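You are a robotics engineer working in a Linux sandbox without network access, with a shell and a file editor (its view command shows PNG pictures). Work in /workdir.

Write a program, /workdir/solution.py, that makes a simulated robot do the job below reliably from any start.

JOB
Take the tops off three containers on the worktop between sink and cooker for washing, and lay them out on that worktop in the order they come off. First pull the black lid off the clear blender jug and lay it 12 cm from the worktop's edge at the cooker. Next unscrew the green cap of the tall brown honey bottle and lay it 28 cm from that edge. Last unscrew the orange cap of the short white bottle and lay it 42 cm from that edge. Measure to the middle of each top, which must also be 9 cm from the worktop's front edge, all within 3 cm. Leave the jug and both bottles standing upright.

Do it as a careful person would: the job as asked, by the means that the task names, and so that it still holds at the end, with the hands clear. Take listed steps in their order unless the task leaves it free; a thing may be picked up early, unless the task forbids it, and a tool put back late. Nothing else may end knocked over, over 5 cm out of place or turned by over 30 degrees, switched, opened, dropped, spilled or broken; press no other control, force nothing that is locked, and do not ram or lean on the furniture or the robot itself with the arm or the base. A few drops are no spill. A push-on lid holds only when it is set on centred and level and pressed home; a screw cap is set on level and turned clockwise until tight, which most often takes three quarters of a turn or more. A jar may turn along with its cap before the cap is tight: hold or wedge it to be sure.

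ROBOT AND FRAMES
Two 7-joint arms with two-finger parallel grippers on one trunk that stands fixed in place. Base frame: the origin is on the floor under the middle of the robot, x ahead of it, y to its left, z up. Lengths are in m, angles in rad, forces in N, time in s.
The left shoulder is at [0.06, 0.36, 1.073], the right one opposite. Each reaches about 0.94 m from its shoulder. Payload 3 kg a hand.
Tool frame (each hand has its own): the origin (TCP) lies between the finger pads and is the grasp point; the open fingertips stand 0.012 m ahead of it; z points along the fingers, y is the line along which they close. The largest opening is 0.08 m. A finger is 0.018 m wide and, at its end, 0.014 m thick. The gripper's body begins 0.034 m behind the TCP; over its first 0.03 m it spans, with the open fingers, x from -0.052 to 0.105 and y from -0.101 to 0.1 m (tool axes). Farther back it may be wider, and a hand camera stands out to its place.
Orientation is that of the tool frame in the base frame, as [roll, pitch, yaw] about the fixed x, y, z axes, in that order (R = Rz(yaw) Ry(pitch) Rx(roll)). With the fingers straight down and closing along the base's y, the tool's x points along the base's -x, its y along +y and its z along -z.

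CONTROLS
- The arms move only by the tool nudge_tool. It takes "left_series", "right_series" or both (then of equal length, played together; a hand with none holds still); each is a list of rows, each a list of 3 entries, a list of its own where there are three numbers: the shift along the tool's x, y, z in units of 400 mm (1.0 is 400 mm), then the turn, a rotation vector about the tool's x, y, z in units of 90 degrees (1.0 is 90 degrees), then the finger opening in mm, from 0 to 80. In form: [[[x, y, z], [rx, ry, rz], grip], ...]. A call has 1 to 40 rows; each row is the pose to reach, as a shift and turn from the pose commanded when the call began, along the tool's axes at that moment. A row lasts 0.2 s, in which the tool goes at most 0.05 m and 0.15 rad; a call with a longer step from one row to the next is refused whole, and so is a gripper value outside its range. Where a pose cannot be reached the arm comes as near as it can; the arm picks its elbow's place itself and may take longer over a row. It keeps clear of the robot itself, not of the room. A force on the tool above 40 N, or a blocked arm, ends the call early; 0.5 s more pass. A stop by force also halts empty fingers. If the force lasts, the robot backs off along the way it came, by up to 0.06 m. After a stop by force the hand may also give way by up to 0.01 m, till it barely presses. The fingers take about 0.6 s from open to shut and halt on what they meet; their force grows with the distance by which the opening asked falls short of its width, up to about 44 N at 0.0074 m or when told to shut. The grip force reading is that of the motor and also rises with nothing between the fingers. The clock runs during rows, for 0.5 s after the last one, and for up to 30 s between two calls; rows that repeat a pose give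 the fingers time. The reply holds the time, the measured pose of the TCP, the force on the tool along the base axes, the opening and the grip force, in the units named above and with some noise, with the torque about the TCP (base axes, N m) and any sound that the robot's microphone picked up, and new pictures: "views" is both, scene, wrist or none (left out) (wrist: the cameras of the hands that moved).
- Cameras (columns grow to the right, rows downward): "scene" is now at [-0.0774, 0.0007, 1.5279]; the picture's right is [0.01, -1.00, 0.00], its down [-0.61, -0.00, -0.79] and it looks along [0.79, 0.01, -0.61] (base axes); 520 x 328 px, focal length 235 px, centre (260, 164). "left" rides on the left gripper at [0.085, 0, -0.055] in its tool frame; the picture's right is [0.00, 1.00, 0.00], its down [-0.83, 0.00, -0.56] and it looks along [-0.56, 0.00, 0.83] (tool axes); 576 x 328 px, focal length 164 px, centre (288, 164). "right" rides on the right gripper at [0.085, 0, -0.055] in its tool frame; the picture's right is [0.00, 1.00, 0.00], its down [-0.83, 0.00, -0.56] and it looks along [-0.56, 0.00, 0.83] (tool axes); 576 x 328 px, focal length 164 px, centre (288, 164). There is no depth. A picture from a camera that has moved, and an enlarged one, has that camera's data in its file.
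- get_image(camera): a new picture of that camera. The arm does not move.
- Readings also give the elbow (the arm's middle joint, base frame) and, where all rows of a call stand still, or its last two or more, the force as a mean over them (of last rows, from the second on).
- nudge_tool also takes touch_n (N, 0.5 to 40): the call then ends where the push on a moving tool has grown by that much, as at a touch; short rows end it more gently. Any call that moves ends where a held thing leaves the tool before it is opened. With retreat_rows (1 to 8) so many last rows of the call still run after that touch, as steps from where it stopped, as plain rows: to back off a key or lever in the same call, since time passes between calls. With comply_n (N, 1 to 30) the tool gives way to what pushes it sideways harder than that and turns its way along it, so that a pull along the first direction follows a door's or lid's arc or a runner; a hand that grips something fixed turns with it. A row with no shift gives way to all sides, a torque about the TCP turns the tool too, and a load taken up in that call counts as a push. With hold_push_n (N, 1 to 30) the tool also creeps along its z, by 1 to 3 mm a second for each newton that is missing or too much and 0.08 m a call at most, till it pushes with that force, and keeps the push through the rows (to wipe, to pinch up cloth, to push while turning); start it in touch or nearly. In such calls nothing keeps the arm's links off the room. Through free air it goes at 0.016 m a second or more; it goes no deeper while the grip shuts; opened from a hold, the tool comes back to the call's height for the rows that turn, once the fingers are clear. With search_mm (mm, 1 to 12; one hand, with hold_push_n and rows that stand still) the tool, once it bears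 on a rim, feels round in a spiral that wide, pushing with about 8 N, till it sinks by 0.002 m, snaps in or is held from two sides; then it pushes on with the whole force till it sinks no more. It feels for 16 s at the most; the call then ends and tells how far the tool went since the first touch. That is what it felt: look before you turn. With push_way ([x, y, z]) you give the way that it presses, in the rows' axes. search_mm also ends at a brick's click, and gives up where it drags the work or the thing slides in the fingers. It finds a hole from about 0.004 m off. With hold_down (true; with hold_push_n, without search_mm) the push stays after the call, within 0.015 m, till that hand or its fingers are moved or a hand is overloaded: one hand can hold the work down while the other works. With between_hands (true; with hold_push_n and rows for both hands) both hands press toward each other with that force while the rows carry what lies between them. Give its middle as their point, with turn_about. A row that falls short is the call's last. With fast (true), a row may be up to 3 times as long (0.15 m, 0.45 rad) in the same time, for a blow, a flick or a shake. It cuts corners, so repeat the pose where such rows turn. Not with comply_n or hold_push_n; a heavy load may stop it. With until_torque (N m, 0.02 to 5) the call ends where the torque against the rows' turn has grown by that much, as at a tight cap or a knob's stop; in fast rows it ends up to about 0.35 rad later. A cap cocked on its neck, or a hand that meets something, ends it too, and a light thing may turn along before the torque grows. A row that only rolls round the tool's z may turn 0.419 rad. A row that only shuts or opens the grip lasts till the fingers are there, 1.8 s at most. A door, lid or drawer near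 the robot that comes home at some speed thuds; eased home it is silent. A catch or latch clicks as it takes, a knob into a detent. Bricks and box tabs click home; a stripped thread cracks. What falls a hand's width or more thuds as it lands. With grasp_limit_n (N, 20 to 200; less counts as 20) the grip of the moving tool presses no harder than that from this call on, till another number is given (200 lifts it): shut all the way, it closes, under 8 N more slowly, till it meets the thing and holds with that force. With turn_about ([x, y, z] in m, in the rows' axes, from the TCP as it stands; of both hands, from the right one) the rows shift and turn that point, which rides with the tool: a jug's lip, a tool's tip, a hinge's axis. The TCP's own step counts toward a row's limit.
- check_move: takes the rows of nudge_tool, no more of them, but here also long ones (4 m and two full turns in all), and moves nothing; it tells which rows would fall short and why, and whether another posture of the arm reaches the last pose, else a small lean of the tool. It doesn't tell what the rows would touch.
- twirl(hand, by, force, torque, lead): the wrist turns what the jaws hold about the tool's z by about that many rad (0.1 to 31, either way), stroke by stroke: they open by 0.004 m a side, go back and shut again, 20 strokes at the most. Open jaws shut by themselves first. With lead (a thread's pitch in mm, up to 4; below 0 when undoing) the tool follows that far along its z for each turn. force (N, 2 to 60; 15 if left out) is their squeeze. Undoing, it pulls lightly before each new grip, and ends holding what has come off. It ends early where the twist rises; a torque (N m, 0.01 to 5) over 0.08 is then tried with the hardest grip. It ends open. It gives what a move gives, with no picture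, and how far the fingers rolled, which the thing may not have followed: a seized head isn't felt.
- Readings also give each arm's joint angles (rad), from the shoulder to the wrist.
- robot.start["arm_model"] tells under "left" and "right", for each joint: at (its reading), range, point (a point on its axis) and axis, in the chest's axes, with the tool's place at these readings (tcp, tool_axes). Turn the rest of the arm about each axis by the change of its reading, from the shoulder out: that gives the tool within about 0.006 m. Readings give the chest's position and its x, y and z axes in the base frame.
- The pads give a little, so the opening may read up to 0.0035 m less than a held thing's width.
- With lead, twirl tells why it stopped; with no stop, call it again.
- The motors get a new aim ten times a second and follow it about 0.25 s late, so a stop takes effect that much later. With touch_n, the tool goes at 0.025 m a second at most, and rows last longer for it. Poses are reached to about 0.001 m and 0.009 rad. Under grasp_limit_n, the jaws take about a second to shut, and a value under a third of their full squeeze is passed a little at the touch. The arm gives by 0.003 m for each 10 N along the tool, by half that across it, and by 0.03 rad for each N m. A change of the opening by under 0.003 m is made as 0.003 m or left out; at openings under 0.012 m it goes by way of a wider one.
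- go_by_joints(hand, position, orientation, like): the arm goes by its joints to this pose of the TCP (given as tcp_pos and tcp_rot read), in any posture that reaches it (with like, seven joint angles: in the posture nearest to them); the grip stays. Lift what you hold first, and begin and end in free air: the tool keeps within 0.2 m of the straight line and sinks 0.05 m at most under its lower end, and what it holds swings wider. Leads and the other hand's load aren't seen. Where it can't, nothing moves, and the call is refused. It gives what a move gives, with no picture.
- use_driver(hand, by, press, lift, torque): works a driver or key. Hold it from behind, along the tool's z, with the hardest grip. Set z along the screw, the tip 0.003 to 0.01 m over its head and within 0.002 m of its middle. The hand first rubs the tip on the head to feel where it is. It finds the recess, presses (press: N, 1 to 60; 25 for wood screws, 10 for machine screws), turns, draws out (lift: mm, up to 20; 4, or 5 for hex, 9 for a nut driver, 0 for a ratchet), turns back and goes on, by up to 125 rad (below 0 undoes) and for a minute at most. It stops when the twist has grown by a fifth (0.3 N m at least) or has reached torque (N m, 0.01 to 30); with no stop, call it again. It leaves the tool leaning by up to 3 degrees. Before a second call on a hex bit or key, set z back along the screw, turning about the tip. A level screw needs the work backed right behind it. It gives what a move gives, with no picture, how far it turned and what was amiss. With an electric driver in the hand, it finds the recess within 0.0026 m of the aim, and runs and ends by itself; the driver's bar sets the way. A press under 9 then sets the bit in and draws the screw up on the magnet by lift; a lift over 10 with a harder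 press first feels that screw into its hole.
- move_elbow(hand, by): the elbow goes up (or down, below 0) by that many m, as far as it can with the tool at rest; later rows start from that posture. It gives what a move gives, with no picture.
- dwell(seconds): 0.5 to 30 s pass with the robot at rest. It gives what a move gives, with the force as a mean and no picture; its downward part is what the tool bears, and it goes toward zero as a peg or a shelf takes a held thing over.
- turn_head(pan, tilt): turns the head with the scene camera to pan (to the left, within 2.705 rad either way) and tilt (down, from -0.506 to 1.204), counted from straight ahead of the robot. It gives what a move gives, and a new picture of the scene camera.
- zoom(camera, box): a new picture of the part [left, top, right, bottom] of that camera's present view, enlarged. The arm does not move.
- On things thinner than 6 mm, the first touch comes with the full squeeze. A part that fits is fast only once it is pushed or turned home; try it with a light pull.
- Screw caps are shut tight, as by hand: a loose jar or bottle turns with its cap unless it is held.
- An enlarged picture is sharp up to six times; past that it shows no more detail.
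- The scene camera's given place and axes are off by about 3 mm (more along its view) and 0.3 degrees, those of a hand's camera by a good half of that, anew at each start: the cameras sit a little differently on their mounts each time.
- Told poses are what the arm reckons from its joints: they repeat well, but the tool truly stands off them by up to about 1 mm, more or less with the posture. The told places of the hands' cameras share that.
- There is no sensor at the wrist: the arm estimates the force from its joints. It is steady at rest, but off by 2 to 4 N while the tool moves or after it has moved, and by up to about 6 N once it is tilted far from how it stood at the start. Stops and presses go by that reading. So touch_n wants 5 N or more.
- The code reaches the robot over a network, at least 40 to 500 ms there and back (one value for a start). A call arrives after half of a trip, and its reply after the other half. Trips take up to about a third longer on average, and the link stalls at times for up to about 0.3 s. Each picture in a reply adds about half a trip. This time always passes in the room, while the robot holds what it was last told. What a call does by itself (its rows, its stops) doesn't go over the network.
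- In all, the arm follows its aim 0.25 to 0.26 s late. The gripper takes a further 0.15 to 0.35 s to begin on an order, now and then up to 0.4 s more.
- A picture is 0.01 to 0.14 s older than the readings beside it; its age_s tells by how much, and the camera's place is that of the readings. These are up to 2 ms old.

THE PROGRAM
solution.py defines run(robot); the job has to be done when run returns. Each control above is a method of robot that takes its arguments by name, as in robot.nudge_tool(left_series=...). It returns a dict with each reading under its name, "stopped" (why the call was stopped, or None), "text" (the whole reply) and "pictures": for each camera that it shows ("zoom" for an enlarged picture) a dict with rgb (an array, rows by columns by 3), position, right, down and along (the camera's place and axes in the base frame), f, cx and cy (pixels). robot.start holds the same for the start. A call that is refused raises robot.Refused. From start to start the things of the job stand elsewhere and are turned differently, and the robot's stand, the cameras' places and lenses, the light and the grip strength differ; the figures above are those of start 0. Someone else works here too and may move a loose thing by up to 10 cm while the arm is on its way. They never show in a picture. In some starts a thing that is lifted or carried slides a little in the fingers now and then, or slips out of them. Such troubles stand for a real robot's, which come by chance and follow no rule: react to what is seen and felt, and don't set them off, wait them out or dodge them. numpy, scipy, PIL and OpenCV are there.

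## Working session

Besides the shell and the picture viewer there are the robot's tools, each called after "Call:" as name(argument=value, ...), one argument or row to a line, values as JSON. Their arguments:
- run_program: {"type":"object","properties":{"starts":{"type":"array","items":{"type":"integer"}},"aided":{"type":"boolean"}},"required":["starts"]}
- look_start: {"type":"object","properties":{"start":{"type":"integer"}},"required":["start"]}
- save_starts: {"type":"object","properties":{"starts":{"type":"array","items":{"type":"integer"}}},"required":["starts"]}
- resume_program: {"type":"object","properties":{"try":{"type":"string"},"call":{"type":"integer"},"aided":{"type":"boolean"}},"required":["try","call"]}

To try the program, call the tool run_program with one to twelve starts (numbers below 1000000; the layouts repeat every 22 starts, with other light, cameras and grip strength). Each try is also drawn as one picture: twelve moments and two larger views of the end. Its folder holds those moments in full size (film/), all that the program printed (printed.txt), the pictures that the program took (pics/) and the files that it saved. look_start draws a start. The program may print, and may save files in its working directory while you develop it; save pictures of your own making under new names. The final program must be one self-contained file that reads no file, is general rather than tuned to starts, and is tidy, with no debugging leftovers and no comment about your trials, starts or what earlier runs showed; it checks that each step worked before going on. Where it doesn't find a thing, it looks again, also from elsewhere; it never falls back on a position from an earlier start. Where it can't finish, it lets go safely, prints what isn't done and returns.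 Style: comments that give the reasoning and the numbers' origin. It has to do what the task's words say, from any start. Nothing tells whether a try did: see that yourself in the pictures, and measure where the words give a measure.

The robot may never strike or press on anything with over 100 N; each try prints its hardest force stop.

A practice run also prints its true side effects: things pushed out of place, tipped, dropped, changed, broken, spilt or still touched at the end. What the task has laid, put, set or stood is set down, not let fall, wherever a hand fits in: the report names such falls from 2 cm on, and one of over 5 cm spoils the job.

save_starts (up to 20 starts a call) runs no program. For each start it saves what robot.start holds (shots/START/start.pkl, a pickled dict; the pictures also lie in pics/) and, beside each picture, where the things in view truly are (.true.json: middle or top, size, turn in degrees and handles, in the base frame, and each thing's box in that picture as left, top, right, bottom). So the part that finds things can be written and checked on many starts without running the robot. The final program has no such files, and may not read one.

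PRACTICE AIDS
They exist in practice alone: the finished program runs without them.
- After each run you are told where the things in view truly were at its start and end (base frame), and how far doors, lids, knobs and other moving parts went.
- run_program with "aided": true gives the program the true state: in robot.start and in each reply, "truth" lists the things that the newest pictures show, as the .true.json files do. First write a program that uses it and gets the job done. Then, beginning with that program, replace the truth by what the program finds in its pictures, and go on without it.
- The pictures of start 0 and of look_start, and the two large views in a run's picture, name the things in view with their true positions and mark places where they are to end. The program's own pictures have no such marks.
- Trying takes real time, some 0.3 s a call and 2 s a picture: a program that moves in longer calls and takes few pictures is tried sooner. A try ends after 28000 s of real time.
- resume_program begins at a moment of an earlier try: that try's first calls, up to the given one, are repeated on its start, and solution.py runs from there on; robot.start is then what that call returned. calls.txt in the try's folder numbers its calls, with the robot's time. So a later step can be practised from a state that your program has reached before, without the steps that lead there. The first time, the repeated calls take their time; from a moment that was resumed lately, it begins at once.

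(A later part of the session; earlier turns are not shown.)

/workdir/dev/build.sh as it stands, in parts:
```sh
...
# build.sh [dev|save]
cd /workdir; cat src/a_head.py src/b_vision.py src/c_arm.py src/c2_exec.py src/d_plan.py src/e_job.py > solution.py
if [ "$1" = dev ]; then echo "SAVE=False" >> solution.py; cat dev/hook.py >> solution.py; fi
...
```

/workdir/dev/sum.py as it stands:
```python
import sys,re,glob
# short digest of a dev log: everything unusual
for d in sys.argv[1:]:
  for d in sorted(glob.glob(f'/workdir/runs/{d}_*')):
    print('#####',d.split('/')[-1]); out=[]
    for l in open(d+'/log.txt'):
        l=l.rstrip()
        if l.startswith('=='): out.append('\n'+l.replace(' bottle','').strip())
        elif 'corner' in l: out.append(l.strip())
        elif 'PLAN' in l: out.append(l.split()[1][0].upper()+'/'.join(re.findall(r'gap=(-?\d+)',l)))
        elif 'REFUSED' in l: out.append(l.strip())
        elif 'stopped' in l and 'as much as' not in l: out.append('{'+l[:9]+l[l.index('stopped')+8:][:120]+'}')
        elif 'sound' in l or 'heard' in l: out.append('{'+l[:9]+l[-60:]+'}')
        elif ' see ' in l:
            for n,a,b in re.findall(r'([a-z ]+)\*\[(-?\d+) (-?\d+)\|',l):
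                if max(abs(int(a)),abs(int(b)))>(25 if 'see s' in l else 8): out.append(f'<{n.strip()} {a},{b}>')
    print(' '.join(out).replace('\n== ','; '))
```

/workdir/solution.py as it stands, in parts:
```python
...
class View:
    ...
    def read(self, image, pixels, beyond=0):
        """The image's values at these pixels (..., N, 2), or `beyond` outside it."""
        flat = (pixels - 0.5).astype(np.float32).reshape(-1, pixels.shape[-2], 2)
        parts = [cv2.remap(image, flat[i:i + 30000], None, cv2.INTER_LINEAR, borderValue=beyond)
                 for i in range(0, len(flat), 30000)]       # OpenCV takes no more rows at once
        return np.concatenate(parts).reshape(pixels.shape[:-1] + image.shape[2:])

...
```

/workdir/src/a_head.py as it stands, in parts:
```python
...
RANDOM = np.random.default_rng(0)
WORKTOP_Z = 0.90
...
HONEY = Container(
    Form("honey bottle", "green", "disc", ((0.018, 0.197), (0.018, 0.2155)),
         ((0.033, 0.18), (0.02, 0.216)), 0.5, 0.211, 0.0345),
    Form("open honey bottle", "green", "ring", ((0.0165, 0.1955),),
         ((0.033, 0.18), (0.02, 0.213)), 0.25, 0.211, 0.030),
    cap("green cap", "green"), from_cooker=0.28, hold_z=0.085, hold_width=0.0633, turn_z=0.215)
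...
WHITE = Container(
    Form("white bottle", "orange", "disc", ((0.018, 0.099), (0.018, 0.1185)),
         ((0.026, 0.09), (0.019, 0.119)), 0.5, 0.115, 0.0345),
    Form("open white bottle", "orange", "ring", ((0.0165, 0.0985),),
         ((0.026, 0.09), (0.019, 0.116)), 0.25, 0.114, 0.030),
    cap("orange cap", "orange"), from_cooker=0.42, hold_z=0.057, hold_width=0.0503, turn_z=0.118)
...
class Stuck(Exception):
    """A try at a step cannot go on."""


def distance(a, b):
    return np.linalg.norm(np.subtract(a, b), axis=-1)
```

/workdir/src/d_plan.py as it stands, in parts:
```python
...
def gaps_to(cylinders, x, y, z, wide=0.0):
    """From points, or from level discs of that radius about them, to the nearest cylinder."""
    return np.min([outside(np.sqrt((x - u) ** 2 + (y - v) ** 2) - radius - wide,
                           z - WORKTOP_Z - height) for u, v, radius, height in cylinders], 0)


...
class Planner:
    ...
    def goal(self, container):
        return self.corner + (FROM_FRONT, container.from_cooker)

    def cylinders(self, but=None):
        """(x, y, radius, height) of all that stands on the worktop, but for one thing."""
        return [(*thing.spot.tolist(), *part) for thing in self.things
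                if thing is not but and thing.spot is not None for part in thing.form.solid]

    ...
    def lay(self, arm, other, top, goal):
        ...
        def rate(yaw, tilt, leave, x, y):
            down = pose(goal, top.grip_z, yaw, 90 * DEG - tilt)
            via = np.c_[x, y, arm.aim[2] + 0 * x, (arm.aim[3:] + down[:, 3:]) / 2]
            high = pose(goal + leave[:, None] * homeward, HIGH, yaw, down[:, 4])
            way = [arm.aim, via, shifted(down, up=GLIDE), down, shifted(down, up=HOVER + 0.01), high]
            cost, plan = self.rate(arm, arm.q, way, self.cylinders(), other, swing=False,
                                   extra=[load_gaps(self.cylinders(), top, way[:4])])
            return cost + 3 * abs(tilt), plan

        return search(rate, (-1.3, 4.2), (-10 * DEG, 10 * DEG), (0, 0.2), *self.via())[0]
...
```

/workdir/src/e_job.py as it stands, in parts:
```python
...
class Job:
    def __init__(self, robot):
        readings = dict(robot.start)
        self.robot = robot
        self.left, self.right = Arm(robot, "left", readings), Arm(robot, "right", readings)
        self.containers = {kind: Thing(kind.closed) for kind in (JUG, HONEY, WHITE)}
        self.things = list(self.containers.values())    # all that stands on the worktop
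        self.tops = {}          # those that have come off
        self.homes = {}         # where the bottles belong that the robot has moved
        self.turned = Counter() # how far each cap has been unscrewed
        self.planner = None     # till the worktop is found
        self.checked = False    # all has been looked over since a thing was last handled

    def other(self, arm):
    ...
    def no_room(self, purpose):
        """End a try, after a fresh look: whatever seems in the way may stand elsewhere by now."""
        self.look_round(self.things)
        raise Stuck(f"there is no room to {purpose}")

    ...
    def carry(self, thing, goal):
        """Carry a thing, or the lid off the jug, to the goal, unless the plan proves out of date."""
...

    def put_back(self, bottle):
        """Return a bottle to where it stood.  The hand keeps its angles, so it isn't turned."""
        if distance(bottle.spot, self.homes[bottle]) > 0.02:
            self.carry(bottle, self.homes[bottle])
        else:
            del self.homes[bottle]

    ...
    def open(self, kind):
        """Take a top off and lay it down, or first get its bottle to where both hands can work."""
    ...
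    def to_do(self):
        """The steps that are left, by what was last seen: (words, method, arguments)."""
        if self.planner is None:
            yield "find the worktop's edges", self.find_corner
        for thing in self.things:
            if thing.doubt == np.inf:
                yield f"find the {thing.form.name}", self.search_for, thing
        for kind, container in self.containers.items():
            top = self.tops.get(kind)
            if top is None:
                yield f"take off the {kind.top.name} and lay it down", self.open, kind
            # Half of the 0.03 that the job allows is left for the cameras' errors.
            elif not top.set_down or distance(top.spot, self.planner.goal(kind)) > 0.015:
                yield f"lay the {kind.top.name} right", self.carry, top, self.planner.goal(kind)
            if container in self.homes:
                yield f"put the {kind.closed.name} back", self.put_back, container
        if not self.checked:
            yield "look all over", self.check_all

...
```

```bash
cd /workdir; python dev/sum.py 020 | cut -c1-1800; grep -n -A12 "INJECT drop orange" runs/020_start205/log.txt | cut -c1-220; grep -n "TRUE" runs/020_start203/log.txt | cut -c1-150
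```

```text
##### 020_start201
corner 0.5198 -0.3360 -0 4 ; INJECT belief jug ; carry jug C-33 C-33 ; PRINT A try to take off the lid and lay it down failed: there is no room to carry the lid. ; let_go left ; let_go right ; carry jug C17 ; INJECT belief honey O23/26 ; unscrew honey ; let_go left R40 O40/28 ; unscrew honey L27 ; INJECT belief white O-6032/13 O30/15 ; carry white C40 ; let_go left R40 O-6745/15 O31/15 ; carry white C40 O30/15 ; unscrew white L27 ; carry open white C40 ; check_all ; PRINT The three tops are laid out.
##### 020_start202
corner 0.5714 -0.3375 1 2 <white bottle 5,9> ; carry jug C17 ; INJECT drop lid ; PRINT A try to take off the lid and lay it down failed: the lid slipped from the fingers. ; let_go left ; let_go right R40 ; search_for lid ; carry jug C17 O-6731/-563 O23/26 ; carry honey C40 O40/30 ; unscrew honey L27 ; INJECT drop green cap ; PRINT A try to take off the green cap and lay it down failed: the green cap slipped from the fingers. ; let_go left R40 ; let_go right ; search_for green cap O40/31 ; unscrew honey L25 ; carry open honey C40 O-6535/-2487 O40/15 ; carry white C17 O40/15 ; unscrew white L27 ; INJECT drop orange cap ; PRINT A try to take off the orange cap and lay it down failed: the orange cap slipped from the fingers. ; let_go left R40 ; let_go right ; search_for orange cap O40/15 ; unscrew white L25 ; carry open white C24 { 509.6 l in row 4 (left hand): the held thing left the tool; the commanded pose is now the measured one} ; PRINT A try to put the white back failed: the open white slipped from the fingers. ; let_go left R25 ; let_go right ; search_for open white ; carry open white C23 ; check_all ; PRINT The three tops are laid out.
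##### 020_start203
corner 0.6210 -0.3854 1 5 ; carry jug C18 ; INJECT drop lid {  61.8 r 95 g=0.1 q=0.14 0.02 0.03 1.95 -0.50 0.57 -2.39  heard: thud} ; PRINT A try to take off the lid and lay it down failed: the lid slipped from the fingers. ; let_go left ; let_go right R40 ; search_for lid ; carry lid C40 O-6200/14 O22/26 ; carry honey C40 O40/30 ; unscrew honey L27 ; INJECT drop green cap { 238.4 l 74 g=0.1 q=0.42 0.59 0.15 1.01 -0.03 1.53 -1.25  heard: thud} ; PRINT A try to take off the green cap and lay it down failed: the green cap slipped from the fingers. ; let_go left R40 ; let_go right ; search_for green cap ; carry green cap C6 C6 ; carry open honey C38 O-9/15 O40/15 ; carry white C40 O40/15 ; unscrew white L27 ; INJECT drop orange cap { 462.7 l 74 g=0.1 q=0.53 0.59 -0.11 1.25 0.06 1.31 -1.16  heard: thud} ; PRINT A try to take off the orange cap and lay it down failed: the orange cap slipped from the fingers. ; let_go left R40 ; let_go right ; search_for orange cap ; carry orange cap C31 ; carry open white C30 ; check_all ; PRINT The three tops are laid out.
##### 020_start205
corner 0.6233 -0.3358 3 4 <honey bottle 10,14> <white bottle 5,18> ; carry jug C18 ; INJECT drop lid ; PRINT A try to take off the lid and lay it down failed: the lid slipped from the fingers. ; let_go left ; let_go right R40 ; search_for lid <jug 9,-1> ; carry jug C18 O-455/29 O24/26 ; carry honey C40 O40/29 ; unscrew honey L27 ; INJECT drop green cap { 266.9 l .1 q=0.34 0.48 -0.02 1.17 0.01 1.49 -2.25  heard: thud, thud} ; PRINT A try to take off the green cap and lay it down failed: the green cap slipped from the fingers. ; let_go left R36 ; let_go right ; search_for green cap ; carry green cap C15 ; carry open honey C40 O-2053/-1504 O17/25 ; carry white C26 O18/25 ; unscrew white L15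 ; INJECT drop orange cap { 515.2 l 75 g=0.1 q=0.44 0.25 -0.35 1.78 0.09 1.12 -2.44  heard: thud} ; PRINT A try to take off the orange cap and lay it down failed: the orange cap slipped from the fingers. ; let_go left R33 ; let_go right ; search_for orange cap ; carry orange cap C-24 C-37 ; PRINT A try to lay the orange cap right failed: there is no room to carry the orange cap. ; let_go left ; let_go right ; carry orange cap C-24 C-37 ; PRINT A try to lay the orange cap right failed: there is no room to carry the orange cap. ; let_go left ; let_go right ; carry orange cap C-25 C-37 ; PRINT A try to lay the orange cap right failed: there is no room to carry the orange cap. ; let_go left ; let_go right ; carry orange cap C-28 C-37 ; PRINT A try to lay the orange cap right failed: there is no room to carry the orange cap. ; let_go left ; let_go right ; carry orange cap C-26 C-37 ; PRINT A try to lay the orange cap right failed: there is no room to carry the orange cap. ; let_go left ; let_go right ; carry orange cap C-24 C-37 ; PRINT A try to lay the orange cap right failed: there is no ro
325:== INJECT drop orange cap
326-      TRUE sweetener bottle cap [0.679, 0.286, 1.056] -121.0 0
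327- 513.3 l nudge 1  p=0.6788 0.2862 1.0624 F=-0 3 0 oF=-0 -1 2 w=0.0345 g=44.9 q=0.44 0.25 -0.35 1.78 0.09 1.12 -2.44 
328-      TRUE sweetener bottle cap [0.754, 0.242, 0.908] -178.0 0
329- 515.2 l nudge 2  p=0.6789 0.2857 1.0626 F=-0 2 1 oF=-1 -2 2 w=0.0375 g=0.1 q=0.44 0.25 -0.35 1.78 0.09 1.12 -2.44  heard: thud
330- 517.1 l nudge 2  p=0.6789 0.2857 1.0626 F=-0 2 1 oF=-0 -2 2 w=0.0 g=30.8 q=0.44 0.25 -0.35 1.78 0.09 1.12 -2.44 
331-== PRINT A try to take off the orange cap and lay it down failed: the orange cap slipped from the fingers.
332-== let_go left
333- 519.2 l nudge 2  p=0.6789 0.2857 1.0626 F=-0 2 1 oF=-1 -2 2 w=0.0795 g=0.0 q=0.44 0.25 -0.35 1.78 0.09 1.12 -2.44 
334-   PLAN retreat gap=33 at=0.648 0.269 1.250 yaw=37 pitch=90 0s
335- 522.3 l nudge 9  p=0.6479 0.2686 1.2504 F=-1 0 1 oF=-0 -2 2 w=0.0795 g=0.0 q=0.44 0.13 -0.31 1.45 0.04 1.57 -2.37 
336-== let_go right
337-== search_for orange cap
1:      TRUE blender lid [0.9, -0.21, 1.14] -105.0 0
2:      TRUE honey bottle [0.803, -0.078, 1.006] -110.0 0
3:      TRUE honey bottle cap [0.803, -0.078, 1.108] -110.0 0
4:      TRUE sweetener bottle [0.755, 0.094, 0.958] 3.0 0
5:      TRUE sweetener bottle cap [0.755, 0.094, 1.011] 3.0 0
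10:      TRUE blender jug [0.9, -0.237, 1.015] -90.0 0
33:      TRUE travel cup lid [1.11, -0.125, 1.014] -90.0 0
34:      TRUE wooden block [1.086, -0.265, 0.987] -75.0 0
35:      TRUE travel cup [1.11, -0.125, 0.954] -90.0 0
43:      TRUE blender lid [0.9, -0.211, 1.181] -105.0 0
45:      TRUE blender lid [0.719, -0.263, 1.18] -105.0 0
47:      TRUE blender lid [0.719, -0.262, 0.919] -105.0 0
71:      TRUE blender lid [0.719, -0.263, 0.944] -105.0 0
73:      TRUE blender lid [0.678, -0.245, 0.943] -105.0 0
75:      TRUE blender lid [0.709, -0.266, 0.943] -105.0 0
77:      TRUE blender lid [0.709, -0.265, 0.918] -105.0 0
101:      TRUE honey bottle [0.803, -0.077, 1.031] -110.0 0
102:      TRUE honey bottle cap [0.803, -0.077, 1.133] -110.0 0
104:      TRUE honey bottle [0.91, 0.185, 1.031] -110.0 0
105:      TRUE honey bottle cap [0.91, 0.186, 1.133] -110.0 0
106:      TRUE soap dispenser [1.115, 0.27, 0.968] -50.0 0
108:      TRUE honey bottle [0.701, 0.255, 1.03] -110.0 0
109:      TRUE honey bottle cap [0.701, 0.255, 1.132] -110.0 0
111:      TRUE honey bottle [0.701, 0.254, 1.007] -110.0 0
112:      TRUE honey bottle cap [0.701, 0.254, 1.109] -110.0 0
164:      TRUE honey bottle cap [0.7, 0.254, 1.124] -171.0 0
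166:      TRUE honey bottle cap [0.7, 0.255, 1.153] -171.0 0
175:      TRUE honey bottle cap [0.682, -0.006, 1.154] -135.0 3
177:      TRUE honey bottle cap [0.658, -0.189, 0.908] -137.0 0
208:      TRUE honey bottle cap [0.657, -0.189, 0.934] -137.0 0
210:      TRUE honey bottle cap [0.701, -0.12, 0.934] -137.0 0
212:      TRUE honey bottle cap [0.711, -0.106, 0.934] -137.0 0
214:      TRUE honey bottle cap [0.712, -0.106, 0.908] -137.0 0
235:      TRUE honey bottle [0.7, 0.255, 1.031] -110.0 0
237:      TRUE honey bottle [0.888, 0.14, 1.032] -110.0 0
239:      TRUE honey bottle [0.803, -0.077, 1.031] -110.0 0
241:      TRUE honey bottle [0.803, -0.077, 1.007] -110.0 0
264:      TRUE sweetener bottle [0.755, 0.094, 0.983] 3.0 0
265:      TRUE sweetener bottle cap [0.755, 0.095, 1.037] 3.0 0
267:      TRUE sweetener bottle [0.71, 0.158, 0.983] 3.0 0
268:      TRUE sweetener bottle cap [0.71, 0.158, 1.037] 3.0 0
270:      TRUE sweetener bottle [0.717, 0.185, 0.983] 3.0 0
271:      TRUE sweetener bottle cap [0.717, 0.186, 1.037] 3.0 0
273:      TRUE sweetener bottle [0.716, 0.185, 0.958] 3.0 0
274:      TRUE sweetener bottle cap [0.716, 0.185, 1.012] 3.0 0
325:      TRUE sweetener bottle cap [0.716, 0.186, 1.027] -61.0 0
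327:      TRUE sweetener bottle cap [0.716, 0.186, 1.057] -61.0 0
336:      TRUE sweetener bottle cap [0.711, 0.043, 1.057] -7.0 1
338:      TRUE sweetener bottle cap [0.654, 0.041, 0.908] -170.0 180
365:      TRUE sweetener bottle cap [0.654, 0.042, 0.933] -170.0 180
367:      TRUE sweetener bottle cap [0.681, 0.029, 0.933] -170.0 180
369:      TRUE sweetener bottle cap [0.711, 0.034, 0.934] -170.0 180
371:      TRUE sweetener bottle cap [0.711, 0.034, 0.908] -170.0 180
391:      TRUE sweetener bottle [0.717, 0.185, 0.982] 0.0 0
393:      TRUE sweetener bottle [0.76, 0.12, 0.982] 0.0 0
395:      TRUE sweetener bottle [0.754, 0.094, 0.982] 0.0 0
397:      TRUE sweetener bottle [0.754, 0.094, 0.958] 0.0 0
```

View /workdir/runs/020_start205/film.png

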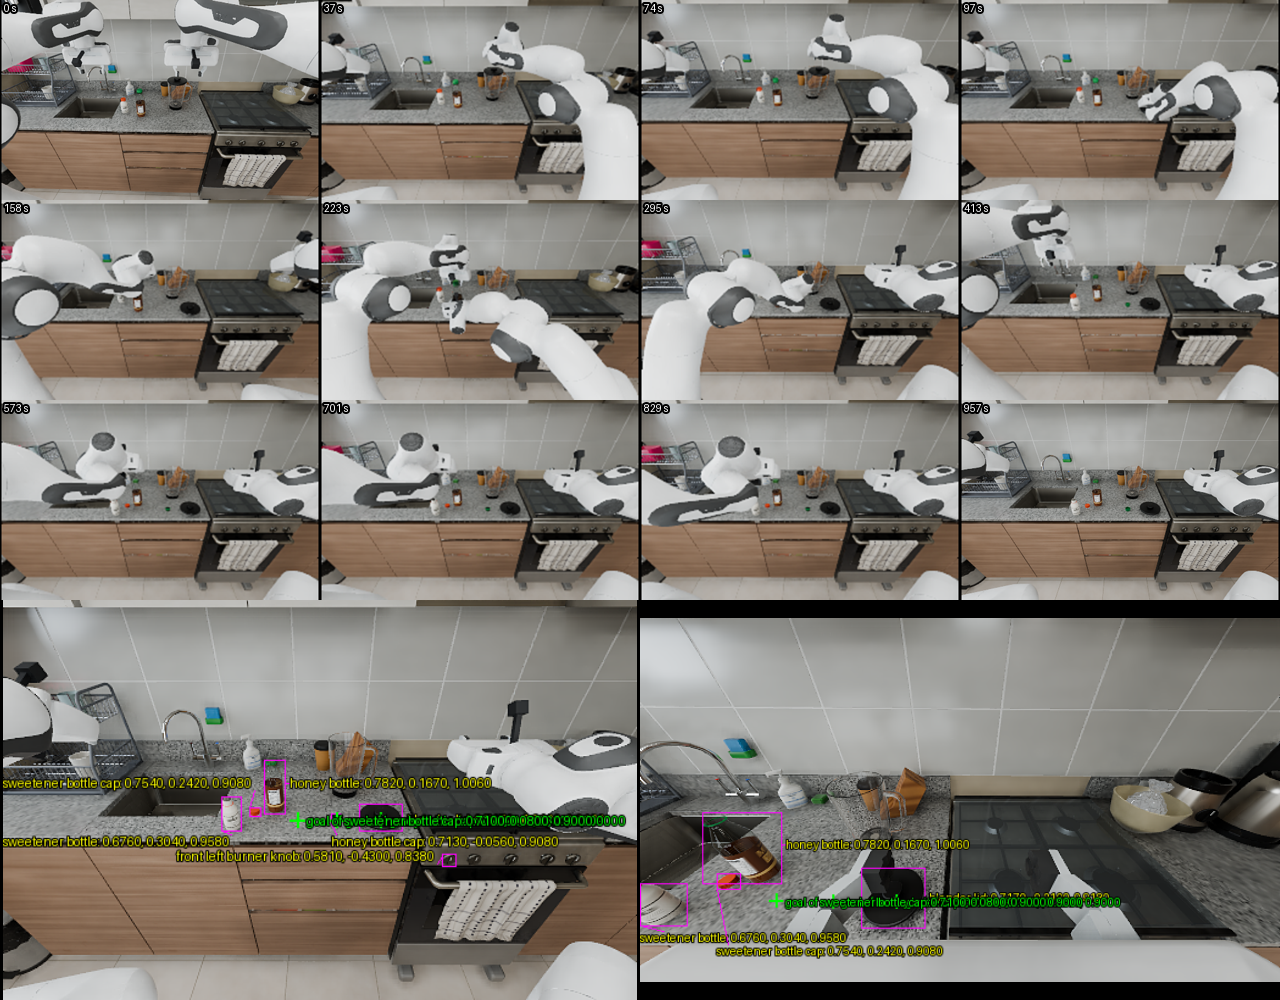

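```bash
cd /workdir && for d in runs/01[5-9]_* runs/020_*; do if grep -q "left the tool" $d/log.txt 2>/dev/null; then echo "### $d"; grep -n -B6 -A1 "left the tool" $d/log.txt | grep -v " see " | sed -e 's/ oF=.* w=/ w=/' -e 's/ q=[-0-9. ]*/ /' | cut -c1-170; fi; done
```

```text
### runs/015_start19
141- 185.4 r nudge 5  p=0.5763 0.1501 0.9851 F=1 2 1 w=0.0798 g=0.0 
142- 189.5 r nudge17  p=0.5300 -0.3802 1.2795 F=1 2 0 w=0.0798 g=0.1 
143-   PLAN lay gap=12 at=0.659 -0.057 0.931 yaw=47 pitch=90 4s
144-      TRUE honey bottle cap [0.642, 0.048, 1.154] 117.0 0
145- 193.3 l nudge 4  p=0.6405 0.0469 1.1599 F=0 3 -1 w=0.0343 g=46.6 
146-      TRUE honey bottle cap [0.65, 0.002, 0.909] 125.0 0
147: 195.2 l nudge 9  p=0.6511 -0.0151 1.0238 F=3 1 -0 w=0.0 g=34.9 stopped in row 6 (left hand): the held thing left the tool; the commanded pose is now the measured one
148-== PRINT A try to take off the green cap and lay it down failed: the green cap slipped from the fingers.
### runs/016_start100
227- 307.0 r nudge 1  p=0.6960 0.2540 0.9568 F=-2 -0 -2 w=0.0507 g=39.5 
228- 309.9 r nudge 5  p=0.6959 0.2541 0.9568 F=-1 -0 -2 w=0.0796 g=0.0 
229- 311.5 r nudge 5  p=0.6286 0.2335 0.9568 F=-1 2 -2 w=0.0796 g=0.0 
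230- 316.2 r nudge20  p=0.5297 -0.3797 1.2808 F=-1 -1 -3 w=0.0796 g=0.1 
231-   PLAN lay gap=27 at=0.660 0.083 0.931 yaw=27 pitch=90 3s
232-      TRUE sweetener bottle cap [0.602, 0.125, 0.913] -96.0 16
233: 319.4 l nudge 6  p=0.6110 0.1309 1.0632 F=0 0 -1 w=0.0166 g=0.1 stopped in row 6 (left hand): the held thing left the tool; the commanded pose is now the measured on
234-== PRINT A try to take off the orange cap and lay it down failed: the orange cap slipped from the fingers.
### runs/016_start101
141- 180.2 r nudge 5  p=0.5754 0.1347 0.9854 F=2 -3 -3 w=0.08 g=0.1 
142- 184.2 r nudge17  p=0.5295 -0.3801 1.2803 F=4 -2 -3 w=0.08 g=0.1 
143-   PLAN lay gap=27 at=0.661 -0.059 0.931 yaw=67 pitch=90 2s
144-      TRUE honey bottle cap [0.612, 0.004, 1.153] 81.0 0
145- 186.7 l nudge 5  p=0.6116 0.0043 1.1589 F=-1 0 -0 w=0.0347 g=44.3 
146-      TRUE honey bottle cap [0.657, -0.057, 0.908] 94.0 0
147: 189.3 l nudge 9  p=0.6614 -0.0590 0.9311 F=0 -2 1 w=0.0 g=32.3 stopped in row 9 (left hand): the held thing left the tool; the commanded pose is now the measured one
148-== PRINT A try to take off the green cap and lay it down failed: the green cap slipped from the fingers.
--
237- 314.1 r nudge 5  p=0.6606 0.1955 0.9568 F=3 -2 -0 w=0.08 g=0.1 
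238- 318.8 r nudge20  p=0.5292 -0.3804 1.2806 F=2 -1 -3 w=0.08 g=0.0 
239-   PLAN lay gap=27 at=0.661 0.081 0.931 yaw=114 pitch=90 1s
240-      TRUE sweetener bottle cap [0.658, 0.133, 1.057] -143.0 0
241- 321.4 l nudge 5  p=0.6577 0.1330 1.0622 F=-1 1 0 w=0.0347 g=43.6 
242-      TRUE sweetener bottle cap [0.677, 0.044, 0.908] -121.0 0
243: 323.1 l nudge 5  p=0.6617 0.0809 0.9312 F=-0 -0 0 w=0.0 g=33.2 stopped in row 5 (left hand): the held thing left the tool; the commanded pose is now the measured one
244-== PRINT A try to take off the orange cap and lay it down failed: the orange cap slipped from the fingers.
### runs/016_start107
316- 373.6 l nudge10T p=0.6954 0.2640 1.0139 F=0 -1 1 w=0.0798 g=0.1 
317- 375.2 l nudge 2  p=0.6954 0.2638 1.0141 F=0 0 1 w=0.0296 g=45.8 
318-      TRUE sweetener bottle [0.695, 0.264, 0.973] -105.0 0
319- 376.2 l nudge 2  p=0.6953 0.2637 1.0290 F=1 -1 -1 w=0.0296 g=45.7 
320-      TRUE sweetener bottle [0.709, 0.272, 0.958] -106.0 0
321: 377.4 l nudge 2  p=0.7286 0.2818 1.0284 F=-0 0 1 w=0.0 g=35.6 stopped in row 2 (left hand): the held thing left the tool; the commanded pose is now the measured one
322-== PRINT A try to put the white bottle back failed: the open white bottle slipped from the fingers.
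### runs/019_start202
208-      TRUE honey bottle cap [0.66, 0.163, 1.112] -116.0 0
209- 245.5 l nudge 2  p=0.6516 0.1608 1.1153 F=2 -0 0 w=0.0522 g=0.1 
210- 248.2 l nudge 7  p=0.6517 0.1625 1.1154 F=1 1 2 w=0.0522 g=0.1 
211- 250.1 l nudge 2  p=0.6520 0.1621 1.1154 F=0 3 1 w=0.0345 g=46.2 
212-      TRUE honey bottle [0.663, 0.165, 1.009] -56.0 8
213-      TRUE honey bottle cap [0.676, 0.171, 1.113] -136.0 8
214: 252.4 l nudge 7  p=0.6503 0.1581 1.1170 F=0 0 0 w=0.0 g=35.8 stopped in row 7 (left hand): the held thing left the tool; the commanded pose is now the measured one
215-== let_go left
--
272- 334.4 r nudge 2  p=0.6439 0.1596 0.9853 F=2 0 -3 w=0.0708 g=0.0 
273- 335.8 r nudge 2  p=0.6439 0.1597 0.9853 F=2 0 -3 w=0.0798 g=0.0 
274- 337.4 r nudge 5  p=0.5743 0.1498 0.9851 F=4 -1 -3 w=0.0798 g=0.0 
275- 341.3 r nudge17  p=0.5302 -0.3805 1.2795 F=3 -0 -4 w=0.0798 g=0.1 
276-   PLAN lay gap=27 at=0.661 -0.057 0.941 yaw=126 pitch=90 1s
277-      TRUE honey bottle cap [0.644, -0.066, 0.91] 137.0 177
278: 344.1 l nudge 6  p=0.6509 -0.0073 1.1594 F=0 1 1 w=0.0 g=35.8 stopped in row 6 (left hand): the held thing left the tool; the commanded pose is now the measured one 
279-== PRINT A try to take off the green cap and lay it down failed: the green cap slipped from the fingers.
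### runs/020_start202
413- 505.0 l nudge10T p=0.6623 0.2371 1.0140 F=-2 -1 1 w=0.0795 g=0.1 
414- 506.8 l nudge 2  p=0.6623 0.2370 1.0148 F=-2 -1 4 w=0.0294 g=45.7 
415-      TRUE sweetener bottle [0.662, 0.237, 0.982] 19.0 0
416- 508.2 l nudge 4  p=0.6618 0.2369 1.0388 F=-2 -0 -1 w=0.0294 g=46.0 
417-      TRUE sweetener bottle [0.689, 0.254, 0.958] 18.0 0
418: 509.6 l nudge 6  p=0.7425 0.2819 1.0389 F=-2 -0 3 w=0.0 g=35.7 stopped in row 4 (left hand): the held thing left the tool; the commanded pose is now the measured one
419-== PRINT A try to put the white bottle back failed: the open white bottle slipped from the fingers.
```

```bash
cd /workdir && python - <<'EOF'
import re
def sub(path, old, new):
    s = open(path).read(); assert s.count(old) == 1, (path, old, s.count(old)); open(path, 'w').write(s.replace(old, new))

sub('src/a_head.py', '''    """A try at a step cannot go on."""
''', '''    """A try at a step cannot go on."""


class NoRoom(Stuck):
    """No path keeps clear of everything."""
''')
sub('src/e_job.py', 'raise Stuck(f"there is no room to {purpose}")', 'raise NoRoom(f"there is no room to {purpose}")')
sub('src/e_job.py', '''    def put_back(self, bottle):''', '''    def lay_right(self, kind):
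        """Pick up a top that has fallen or lies amiss, or else move the nearest bottle away."""
        top = self.tops[kind]
        try:
            self.carry(top, self.planner.goal(kind))
        except NoRoom:
            bottle = min(self.containers[HONEY], self.containers[WHITE],
                         key=lambda bottle: distance(bottle.spot, top.spot))
            self.carry(bottle, self.planner.free_spot(top.spot, self.planner.goal(kind)))

    def put_back(self, bottle):''')
sub('src/e_job.py', '''        for kind, container in self.containers.items():
            top = self.tops.get(kind)
            if top is None:
                yield f"take off the {kind.top.name} and lay it down", self.open, kind
            # Half of the 0.03 that the job allows is left for the cameras' errors.
            elif not top.set_down or distance(top.spot, self.planner.goal(kind)) > 0.015:
                yield f"lay the {kind.top.name} right", self.carry, top, self.planner.goal(kind)
            if container in self.homes:
                yield f"put the {kind.closed.name} back", self.put_back, container
''', '''        for kind, top in self.tops.items():
            # Half of the 0.03 that the job allows is left for the cameras' errors.
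            if not top.set_down or distance(top.spot, self.planner.goal(kind)) > 0.015:
                yield f"lay the {kind.top.name} right", self.lay_right, kind
        for kind, container in self.containers.items():
            if kind not in self.tops:
                yield f"take off the {kind.top.name} and lay it down", self.open, kind
            if container in self.homes:
                yield f"put the {kind.closed.name} back", self.put_back, container
''')
sub('src/d_plan.py', '''    def cylinders(self, but=None):''', '''    def free_spot(self, *avoided):
        """A spot within easy reach that is far from all things and from these spots."""
        spots = self.corner + RANDOM.uniform((0.06, 0.2), (0.25, 0.64), (50, 2))
        others = self.cylinders() + [(*spot, 0.05, 0.0) for spot in avoided]
        return spots[gaps_to(others, *spots.T, WORKTOP_Z).argmax()]

    def cylinders(self, but=None):''')
sub('src/d_plan.py', '''            return cost + 3 * abs(tilt), plan
''', '''            # A cap that slips out up there bounces some 0.1, so it is kept from the front edge.
            return cost + 3 * abs(tilt) + 10 * np.maximum(self.corner[0] + 0.13 - x, 0), plan
''')
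sub('src/e_job.py', '''        self.things = list(self.containers.values())    # all that stands on the worktop
        self.tops = {}          # those that have come off
        self.homes = {}         # where the bottles belong that the robot has moved
        self.turned = Counter() # how far each cap has been unscrewed
        self.planner = None     # till the worktop is found
        self.checked = False    # all has been looked over since a thing was last handled
''', '''        self.things = list(self.containers.values())    # all that stands on the worktop
        self.tops = {}              # those that have come off
        self.homes = {}             # where the bottles belong that the robot has moved
        self.turned = Counter()     # how far each cap has been unscrewed
        self.planner = None         # till the worktop is found
        self.checked = False        # all has been looked over since a thing was last handled
''')
EOF
cat src/*.py | awk 'length>100 {print length": "$0}'; dev/build.sh dev && cat dev/inject.py >> solution.py && python -m py_compile solution.py; grep -n "search_for orange\|carry orange" runs/020_start205/log.txt | head -3; sed -n 1,3p runs/020_start205/calls.txt
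```

```text
102:             count = max(np.linalg.norm(change[:3]) / (0.2 * speed), np.linalg.norm(change[3:]) / 0.14)
101:         cost += 0.02 * np.abs(np.diff(postures, axis=0, prepend=arm.q + 0 * first[None])).sum((0, 2))
103:             carried = [shifted(grip, up=lift), pose(np.c_[x, y], thing.form.grip_z + lift, yaw, pitch),
101:             way = [arm.aim, via, shifted(down, up=GLIDE), down, shifted(down, up=HOVER + 0.01), high]
101:             close.granite_edge(0, (front - 0.04, front + 0.04), (side + 0.03, side + 0.35), granite),
101:         """Carry a thing, or the lid off the jug, to the goal, unless the plan proves out of date."""
1206 solution.py
337:== search_for orange cap
345:== carry orange cap 
359:== carry orange cap 
1 6.1 s go_by_joints
2 12.9 s go_by_joints
3 14.5 s turn_head
```

Call:
run_program(
  starts=[205,215,213],
  aided=true,
)

```text
start 205: the program ran to its end; ended at 775 s after 336 calls; force stops 0; side effects: honey bottle/cap was dropped, not set down; sweetener/cap was dropped, not set down; picture: runs/021_start205/film.png
truly, at the start (base frame, m): blender lid middle [0.9, -0.101, 1.14], turned -105.0 degrees; sink worktop top [0.83, 0.02, 0.9], turned -90.0 degrees; honey bottle middle [0.782, 0.166, 1.006], turned 45.0 degrees; honey bottle cap middle [0.782, 0.166, 1.108], turned 45.0 degrees; sweetener bottle middle [0.825, 0.302, 0.958], turned -60.0 degrees; sweetener bottle cap middle [0.825, 0.302, 1.011], turned -60.0 degrees
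truly, at the end (base frame, m): blender lid middle [0.713, -0.216, 0.918], turned -105.0 degrees; sink worktop top [0.83, 0.02, 0.9], turned -90.0 degrees; honey bottle middle [0.782, 0.166, 1.006], turned 45.0 degrees; honey bottle cap middle [0.713, -0.056, 0.908], turned 19.0 degrees; sweetener bottle middle [0.824, 0.302, 0.958], turned -60.0 degrees; sweetener bottle cap middle [0.713, 0.084, 0.908], turned 146.0 degrees; front left burner knob middle [0.581, -0.43, 0.838], turned to 0.0 degrees (shut 0.0, open 160.0)
truly, parts that move: cutlery drawer slides from 0 (shut) to 390 (open) mm: 0 at the start, 0 to 0 on the way, 0 at the end; front left burner knob turns from 0 (shut) to 160 (open) degrees: 0 at the start, 0 to 0 on the way, 0 at the end; back left burner knob turns from 0 (shut) to 160 (open) degrees: 0 at the start, 0 to 0 on the way, 0 at the end; soap dispenser pump slides from 0 (shut) to 13 (open) mm: -0 at the start, -0 to -0 on the way, -0 at the end; utensil drawer slides from 0 (shut) to 390 (open) mm: 0 at the start, 0 to 0 on the way, 0 at the end; cold tap turns from 0 (shut) to 70 (open) degrees: 0 at the start, 0 to 0 on the way, 0 at the end; hot tap turns from 0 (shut) to 70 (open) degrees: 0 at the start, 0 to 0 on the way, 0 at the end
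A try to take off the lid and lay it down failed: the lid slipped from the fingers.
A try to take off the green cap and lay it down failed: the green cap slipped from the fingers.
A try to take off the orange cap and lay it down failed: the white bottle slipped from the fingers.
A try to take off the orange cap and lay it down failed: the orange cap slipped from the fingers.
A try to lay the orange cap right failed: the open white bottle slipped from the fingers.
The three tops are laid out.

start 215: the program ran to its end; ended at 506 s after 296 calls; force stops 0; side effects: none; picture: runs/021_start215/film.png
truly, at the start (base frame, m): blender lid middle [0.8, -0.09, 1.14], turned -105.0 degrees; sink worktop top [0.73, 0.02, 0.9], turned -90.0 degrees; honey bottle middle [0.895, 0.228, 1.006], turned 14.0 degrees; honey bottle cap middle [0.895, 0.228, 1.108], turned 15.0 degrees; sweetener bottle middle [0.793, 0.231, 0.958], turned 15.0 degrees; sweetener bottle cap middle [0.793, 0.231, 1.011], turned 15.0 degrees
truly, at the end (base frame, m): blender lid middle [0.612, -0.217, 0.918], turned -105.0 degrees; sink worktop top [0.73, 0.02, 0.9], turned -90.0 degrees; honey bottle middle [0.896, 0.228, 1.006], turned 14.0 degrees; honey bottle cap middle [0.612, -0.058, 0.908], turned -24.0 degrees; sweetener bottle middle [0.793, 0.231, 0.958], turned 15.0 degrees; sweetener bottle cap middle [0.611, 0.083, 0.908], turned 104.0 degrees; front left burner knob middle [0.481, -0.43, 0.838], turned to 0.0 degrees (shut 0.0, open 160.0)
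truly, parts that move: cutlery drawer slides from 0 (shut) to 390 (open) mm: 0 at the start, 0 to 0 on the way, 0 at the end; front left burner knob turns from 0 (shut) to 160 (open) degrees: 0 at the start, 0 to 0 on the way, 0 at the end; back left burner knob turns from 0 (shut) to 160 (open) degrees: 0 at the start, 0 to 0 on the way, 0 at the end; soap dispenser pump slides from 0 (shut) to 13 (open) mm: -0 at the start, -0 to -0 on the way, -0 at the end; cold tap turns from 0 (shut) to 70 (open) degrees: 0 at the start, 0 to 0 on the way, 0 at the end; hot tap turns from 0 (shut) to 70 (open) degrees: 0 at the start, 0 to 0 on the way, 0 at the end; utensil drawer slides from 0 (shut) to 390 (open) mm: 0 at the start, 0 to 0 on the way, 0 at the end
A try to take off the lid and lay it down failed: the lid slipped from the fingers.
A try to take off the green cap and lay it down failed: the green cap slipped from the fingers.
A try to take off the orange cap and lay it down failed: the orange cap slipped from the fingers.
The three tops are laid out.

start 213: the program ran to its end; ended at 451 s after 254 calls; force stops 0; side effects: blender lid was dropped, not set down; sweetener/cap was dropped, not set down; blender lid was let fall 23 cm into its place; sweetener bottle cap was let fall 14 cm into its place; picture: runs/021_start213/film.png
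truly, at the start (base frame, m): blender lid middle [0.8, -0.125, 1.14], turned -105.0 degrees; sink worktop top [0.73, 0.02, 0.9], turned -90.0 degrees; honey bottle middle [0.835, 0.254, 1.006], turned -140.0 degrees; honey bottle cap middle [0.835, 0.254, 1.108], turned -139.0 degrees; sweetener bottle middle [0.601, 0.334, 0.958], turned -85.0 degrees; sweetener bottle cap middle [0.601, 0.334, 1.011], turned -85.0 degrees
truly, at the end (base frame, m): 
truly, parts that move: cutlery drawer slides from 0 (shut) to 390 (open) mm: 0 at the start, 0 to 0 on the way, 0 at the end; front left burner knob turns from 0 (shut) to 160 (open) degrees: 0 at the start, 0 to 0 on the way, 0 at the end; back left burner knob turns from 0 (shut) to 160 (open) degrees: 0 at the start, 0 to 0 on the way, 0 at the end; soap dispenser pump slides from 0 (shut) to 13 (open) mm: -0 at the start, -0 to -0 on the way, -0 at the end; cold tap turns from 0 (shut) to 70 (open) degrees: 0 at the start, 0 to 0 on the way, 0 at the end; hot tap turns from 0 (shut) to 70 (open) degrees: 0 at the start, 0 to 0 on the way, 0 at the end; utensil drawer slides from 0 (shut) to 390 (open) mm: 0 at the start, 0 to 0 on the way, 0 at the end
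A try to take off the lid and lay it down failed: the lid slipped from the fingers.
A try to take off the green cap and lay it down failed: the green cap slipped from the fingers.
A try to take off the orange cap and lay it down failed: the orange cap slipped from the fingers.
The three tops are laid out.
```

```bash
cd /workdir; python dev/sum.py 021 | cut -c1-1700; grep TRUE runs/021_start213/log.txt | tail -5; tail -4 runs/021_start213/log.txt | cut -c1-200
```

```text
##### 021_start205
corner 0.6231 -0.3356 3 4 <honey bottle 10,15> <white bottle 6,18> ; carry jug C18 ; INJECT drop lid ; PRINT A try to take off the lid and lay it down failed: the lid slipped from the fingers. ; let_go left ; let_go right R40 ; search_for lid <lid 48,13> <jug 10,-0> ; carry jug C18 O-451/29 O24/26 ; carry honey C40 O40/30 ; unscrew honey L27 ; INJECT drop green cap { 270.6 l 75 g=0.1 q=0.25 0.46 0.12 1.21 -0.05 1.48 -2.23  heard: thud} ; PRINT A try to take off the green cap and lay it down failed: the green cap slipped from the fingers. ; let_go left R36 ; let_go right ; search_for green cap ; carry green cap C27 ; carry open honey C40 O-2058/-1483 O18/24 ; carry white C26 { 399.0 l in row 1 (left hand): the held thing left the tool; the commanded pose is now the measured one} ; PRINT A try to take off the orange cap and lay it down failed: the white slipped from the fingers. ; let_go left R24 ; let_go right ; search_for white O-2166/-1420 O18/24 ; carry white C27 O20/22 ; unscrew white L15 ; INJECT drop orange cap { 581.2 l 5 g=0.0 q=-0.42 0.28 0.60 1.77 -0.18 1.14 -2.27  heard: thud} ; PRINT A try to take off the orange cap and lay it down failed: the orange cap slipped from the fingers. ; let_go left R32 ; let_go right ; search_for orange cap ; carry orange cap C-5 C-4 ; carry open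 white C11 C-6593 { 668.6 l in row 4 (left hand): the held thing left the tool; the commanded pose is now the measured one} ; PRINT A try to lay the orange cap right failed: the open white slipped from the fingers. ; let_go left R25 ; let_go right ; search_for open white ; carry orange cap C22 ; carry open white C32 ; check_all ; PRINT The three tops are laid out.
##### 021_start213
corner 0.5227 -0.3388 3 1 ; carry jug C17 ; INJECT drop lid {  58.2 r  g=0.1 q=0.32 -0.21 -0.03 2.15 -0.06 0.71 -3.04  heard: thud} ; PRINT A try to take off the lid and lay it down failed: the lid slipped from the fingers. ; let_go left ; let_go right R40 ; search_for lid ; carry lid C40 O-7399/-891 O26/26 ; carry honey C40 O40/30 ; unscrew honey L27 ; INJECT drop green cap { 231.1 l 72 g=0.1 q=0.41 0.44 0.16 1.24 -0.06 1.46 -1.25  heard: thud} ; PRINT A try to take off the green cap and lay it down failed: the green cap slipped from the fingers. ; let_go left R40 ; let_go right ; search_for green cap ; carry green cap C30 ; carry open honey C40 O40/15 ; unscrew white L27 ; INJECT drop orange cap { 397.1 l 76 g=0.1 q=0.32 0.37 0.14 1.60 -0.05 1.18 -1.25  heard: thud} ; PRINT A try to take off the orange cap and lay it down failed: the orange cap slipped from the fingers. ; let_go left R40 ; let_go right ; search_for orange cap ; carry orange cap C40 ; check_all ; PRINT The three tops are laid out.
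##### 021_start215
corner 0.5216 -0.3361 2 4 <white bottle 3,11> ; carry jug C17 ; INJECT drop lid ; PRINT A try to take off the lid and lay it down failed: the lid slipped from the fingers. ; let_go left ; let_go right R40 ; search_for lid <jug 9,-2> ; carry jug C17 O-6999/-1677 O26/26 ; carry honey C28 O40/29 ; unscrew honey L27 ; INJECT drop green cap { 209.7 l 76 g=0.1 q=0.23 0.04 0.09 1.79 -0.00 1.31 -2.09  heard: thud} ; PRINT A try to take off the green cap and lay it down failed: the green cap slipped from the fingers. ; let_go left R37 ; let_go right ; search_for green cap ; carry green cap C5 C1 ; carry open honey C28 O-35/0 O40/15 ; carry white C40 <open honey bottle -109,121> O40/15 ; unscrew white L27 ; INJECT drop orange cap { 433.9 l 76 g=0.1 q=0.19 0.07 0.05 2.01 -0.01 1.06 -2.11  heard: thud} ; PRINT A try to take off the orange cap and lay it down failed: the orange cap slipped from the fingers. ; let_go left R38 ; let_go right ; search_for orange cap ; carry orange cap C17 ; carry open white C40 ; check_all ; PRINT The three tops are laid out.
      TRUE sweetener bottle cap [0.684, 0.073, 0.908] -99.0 180
      TRUE sweetener bottle cap [0.684, 0.073, 0.933] -99.0 180
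      TRUE sweetener bottle cap [0.607, 0.12, 0.933] -99.0 180
      TRUE sweetener bottle cap [0.613, 0.081, 0.933] -99.0 180
      TRUE sweetener bottle cap [0.613, 0.082, 0.908] -99.0 180
      see lZ orange cap[-1 -1|1.00|3]
 451.4 l go_by 0  p=0.4202 0.4801 1.3295 F=2 3 -2 oF=1 -2 1 w=0.08 g=0.0 q=-0.22 -0.98 -0.13 2.54 0.23 0.76 -3.59 
      POSTURE wanted 0.07 -1.04 -0.32 2.54 -0.16 0.75 -3.30
== PRINT The three tops are laid out.
```

View /workdir/runs/021_start213/film.png

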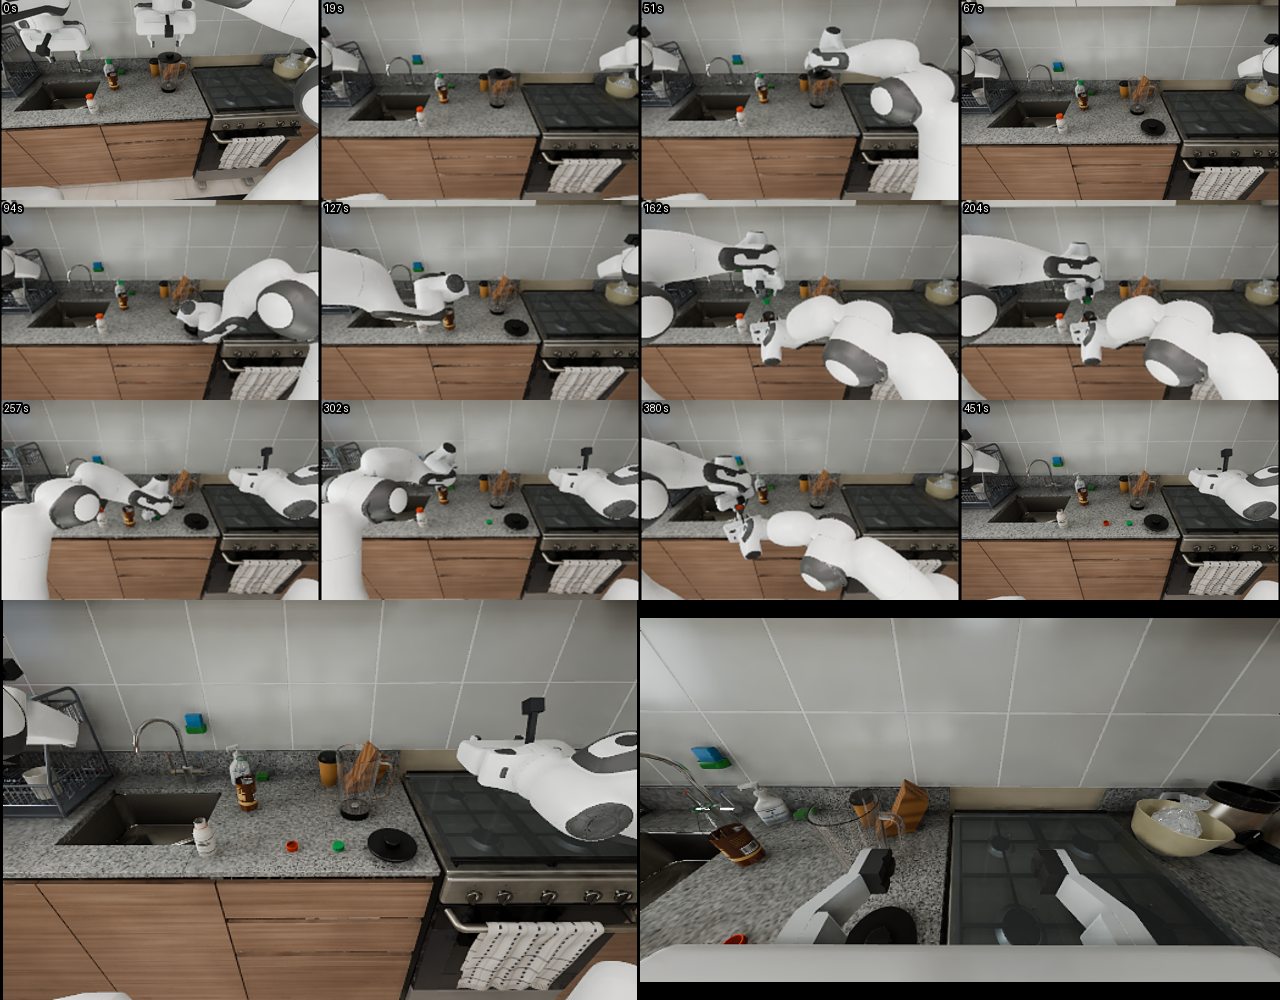

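```bash
cd /workdir && grep -n -B8 -A14 "honey bottle\*\[-109" runs/021_start215/log.txt | sed -e 's/ oF=.* w=/ w=/' -e 's/ q=[-0-9. ]*/ /' | cut -c1-230; ls runs/021_start215/pics | wc -l; ls runs/021_start215/pics | tail -30 | tr '\n' ' '
```

```text
268-      TRUE sweetener bottle [0.612, 0.242, 0.958] 15.0 0
269-      TRUE sweetener bottle cap [0.612, 0.242, 1.012] 15.0 0
270- 344.4 l nudge13T p=0.6124 0.2417 1.0150 F=1 0 0 w=0.0346 g=41.6 stopped in row 13 (left hand): the force on the tool changed by as much as was asked; the commanded pose now lies on the row's line, as far along as t
271- 345.6 l nudge 3T p=0.6122 0.2415 1.0150 F=1 -0 1 w=0.0346 g=41.9 stopped in row 3 (left hand): the force on the tool changed by as much as was asked; the commanded pose now lies on the row's line, as far along as th
272- 346.4 l nudge 1  p=0.6122 0.2415 1.0150 F=1 -0 0 w=0.0346 g=42.0 
273- 347.8 l nudge 2  p=0.6122 0.2415 1.0150 F=2 -0 0 w=0.0407 g=0.0 
274- 349.1 l nudge 2  p=0.6122 0.2415 1.0150 F=2 -0 0 w=0.0796 g=0.1 
275- 350.5 l nudge 4  p=0.5925 0.2345 1.0600 F=1 0 0 w=0.0796 g=0.1 
276:      see l open jug[3 -0|0.65|5] open honey bottle*[-109 121|0.35|97] white bottle*[1 0|1.00|3] lid-[4 -4|0.00|9] green cap-[1 0|0.00|3]
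277-      see lZ white bottle*[1 0|1.00|3]
278- 352.7 l nudge 6  p=0.5333 0.2113 1.2498 F=2 1 -0 w=0.0796 g=0.0 
279-   PLAN opening gap=40 at=0.612 0.241 1.018 yaw=-5 pitch=90 | gap=15 at=0.541 0.215 0.957 yaw=20 pitch=0 3s
280-== unscrew white bottle  
281- 358.6 l go_by 0  p=0.5524 0.2465 1.2501 F=-1 0 -0 w=0.0796 g=0.0 
282-      see l open jug-[3 -0|0.00|5] open honey bottle-[-109 121|0.00|97] white bottle*[1 1|0.99|3] lid[4 -4|0.40|9] green cap[1 0|0.99|3]
283-      see lZ white bottle*[1 1|1.00|3]
284- 359.9 r go_by 0  p=0.5300 -0.3804 1.2805 F=2 0 -0 w=0.08 g=0.1 
285- 361.9 l nudge 7  p=0.6122 0.2413 1.0633 F=-0 -1 1 w=0.0796 g=0.0 
286-      see l open jug-[3 -0|0.00|5] open honey bottle-[-109 121|0.00|97] white bottle*[-1 0|0.98|4] lid-[4 -4|0.00|9] green cap[1 0|0.97|3]
287-      see lZ white bottle*[1 -0|0.98|4]
288- 366.8 r nudge20  p=0.4794 0.1402 1.0226 F=3 -0 -2 w=0.08 g=0.0 
289- 368.3 r nudge 5  p=0.5396 0.2154 0.9578 F=3 0 -1 w=0.08 g=0.0 
290-      see l open jug-[3 -0|0.00|5] open honey bottle-[-109 121|0.00|97] white bottle*[-0 0|0.99|4] lid-[4 -4|0.00|9] green cap[1 0|0.96|3]
168
291_left.json 291_left.png 292_zoom.json 292_zoom.png 305_left.json 305_left.png 306_zoom.json 306_zoom.png 309_left.json 309_left.png 310_zoom.json 310_zoom.png 312_left.json 312_left.png 313_zoom.json 313_zoom.png 326_left.json 326_left.png 327_zoom.json 327_zoom.png 330_left.json 330_left.png 331_zoom.json 331_zoom.png 332_zoom.json 332_zoom.png 333_zoom.json 333_zoom.png 334_zoom.json 334_zoom.png 
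```

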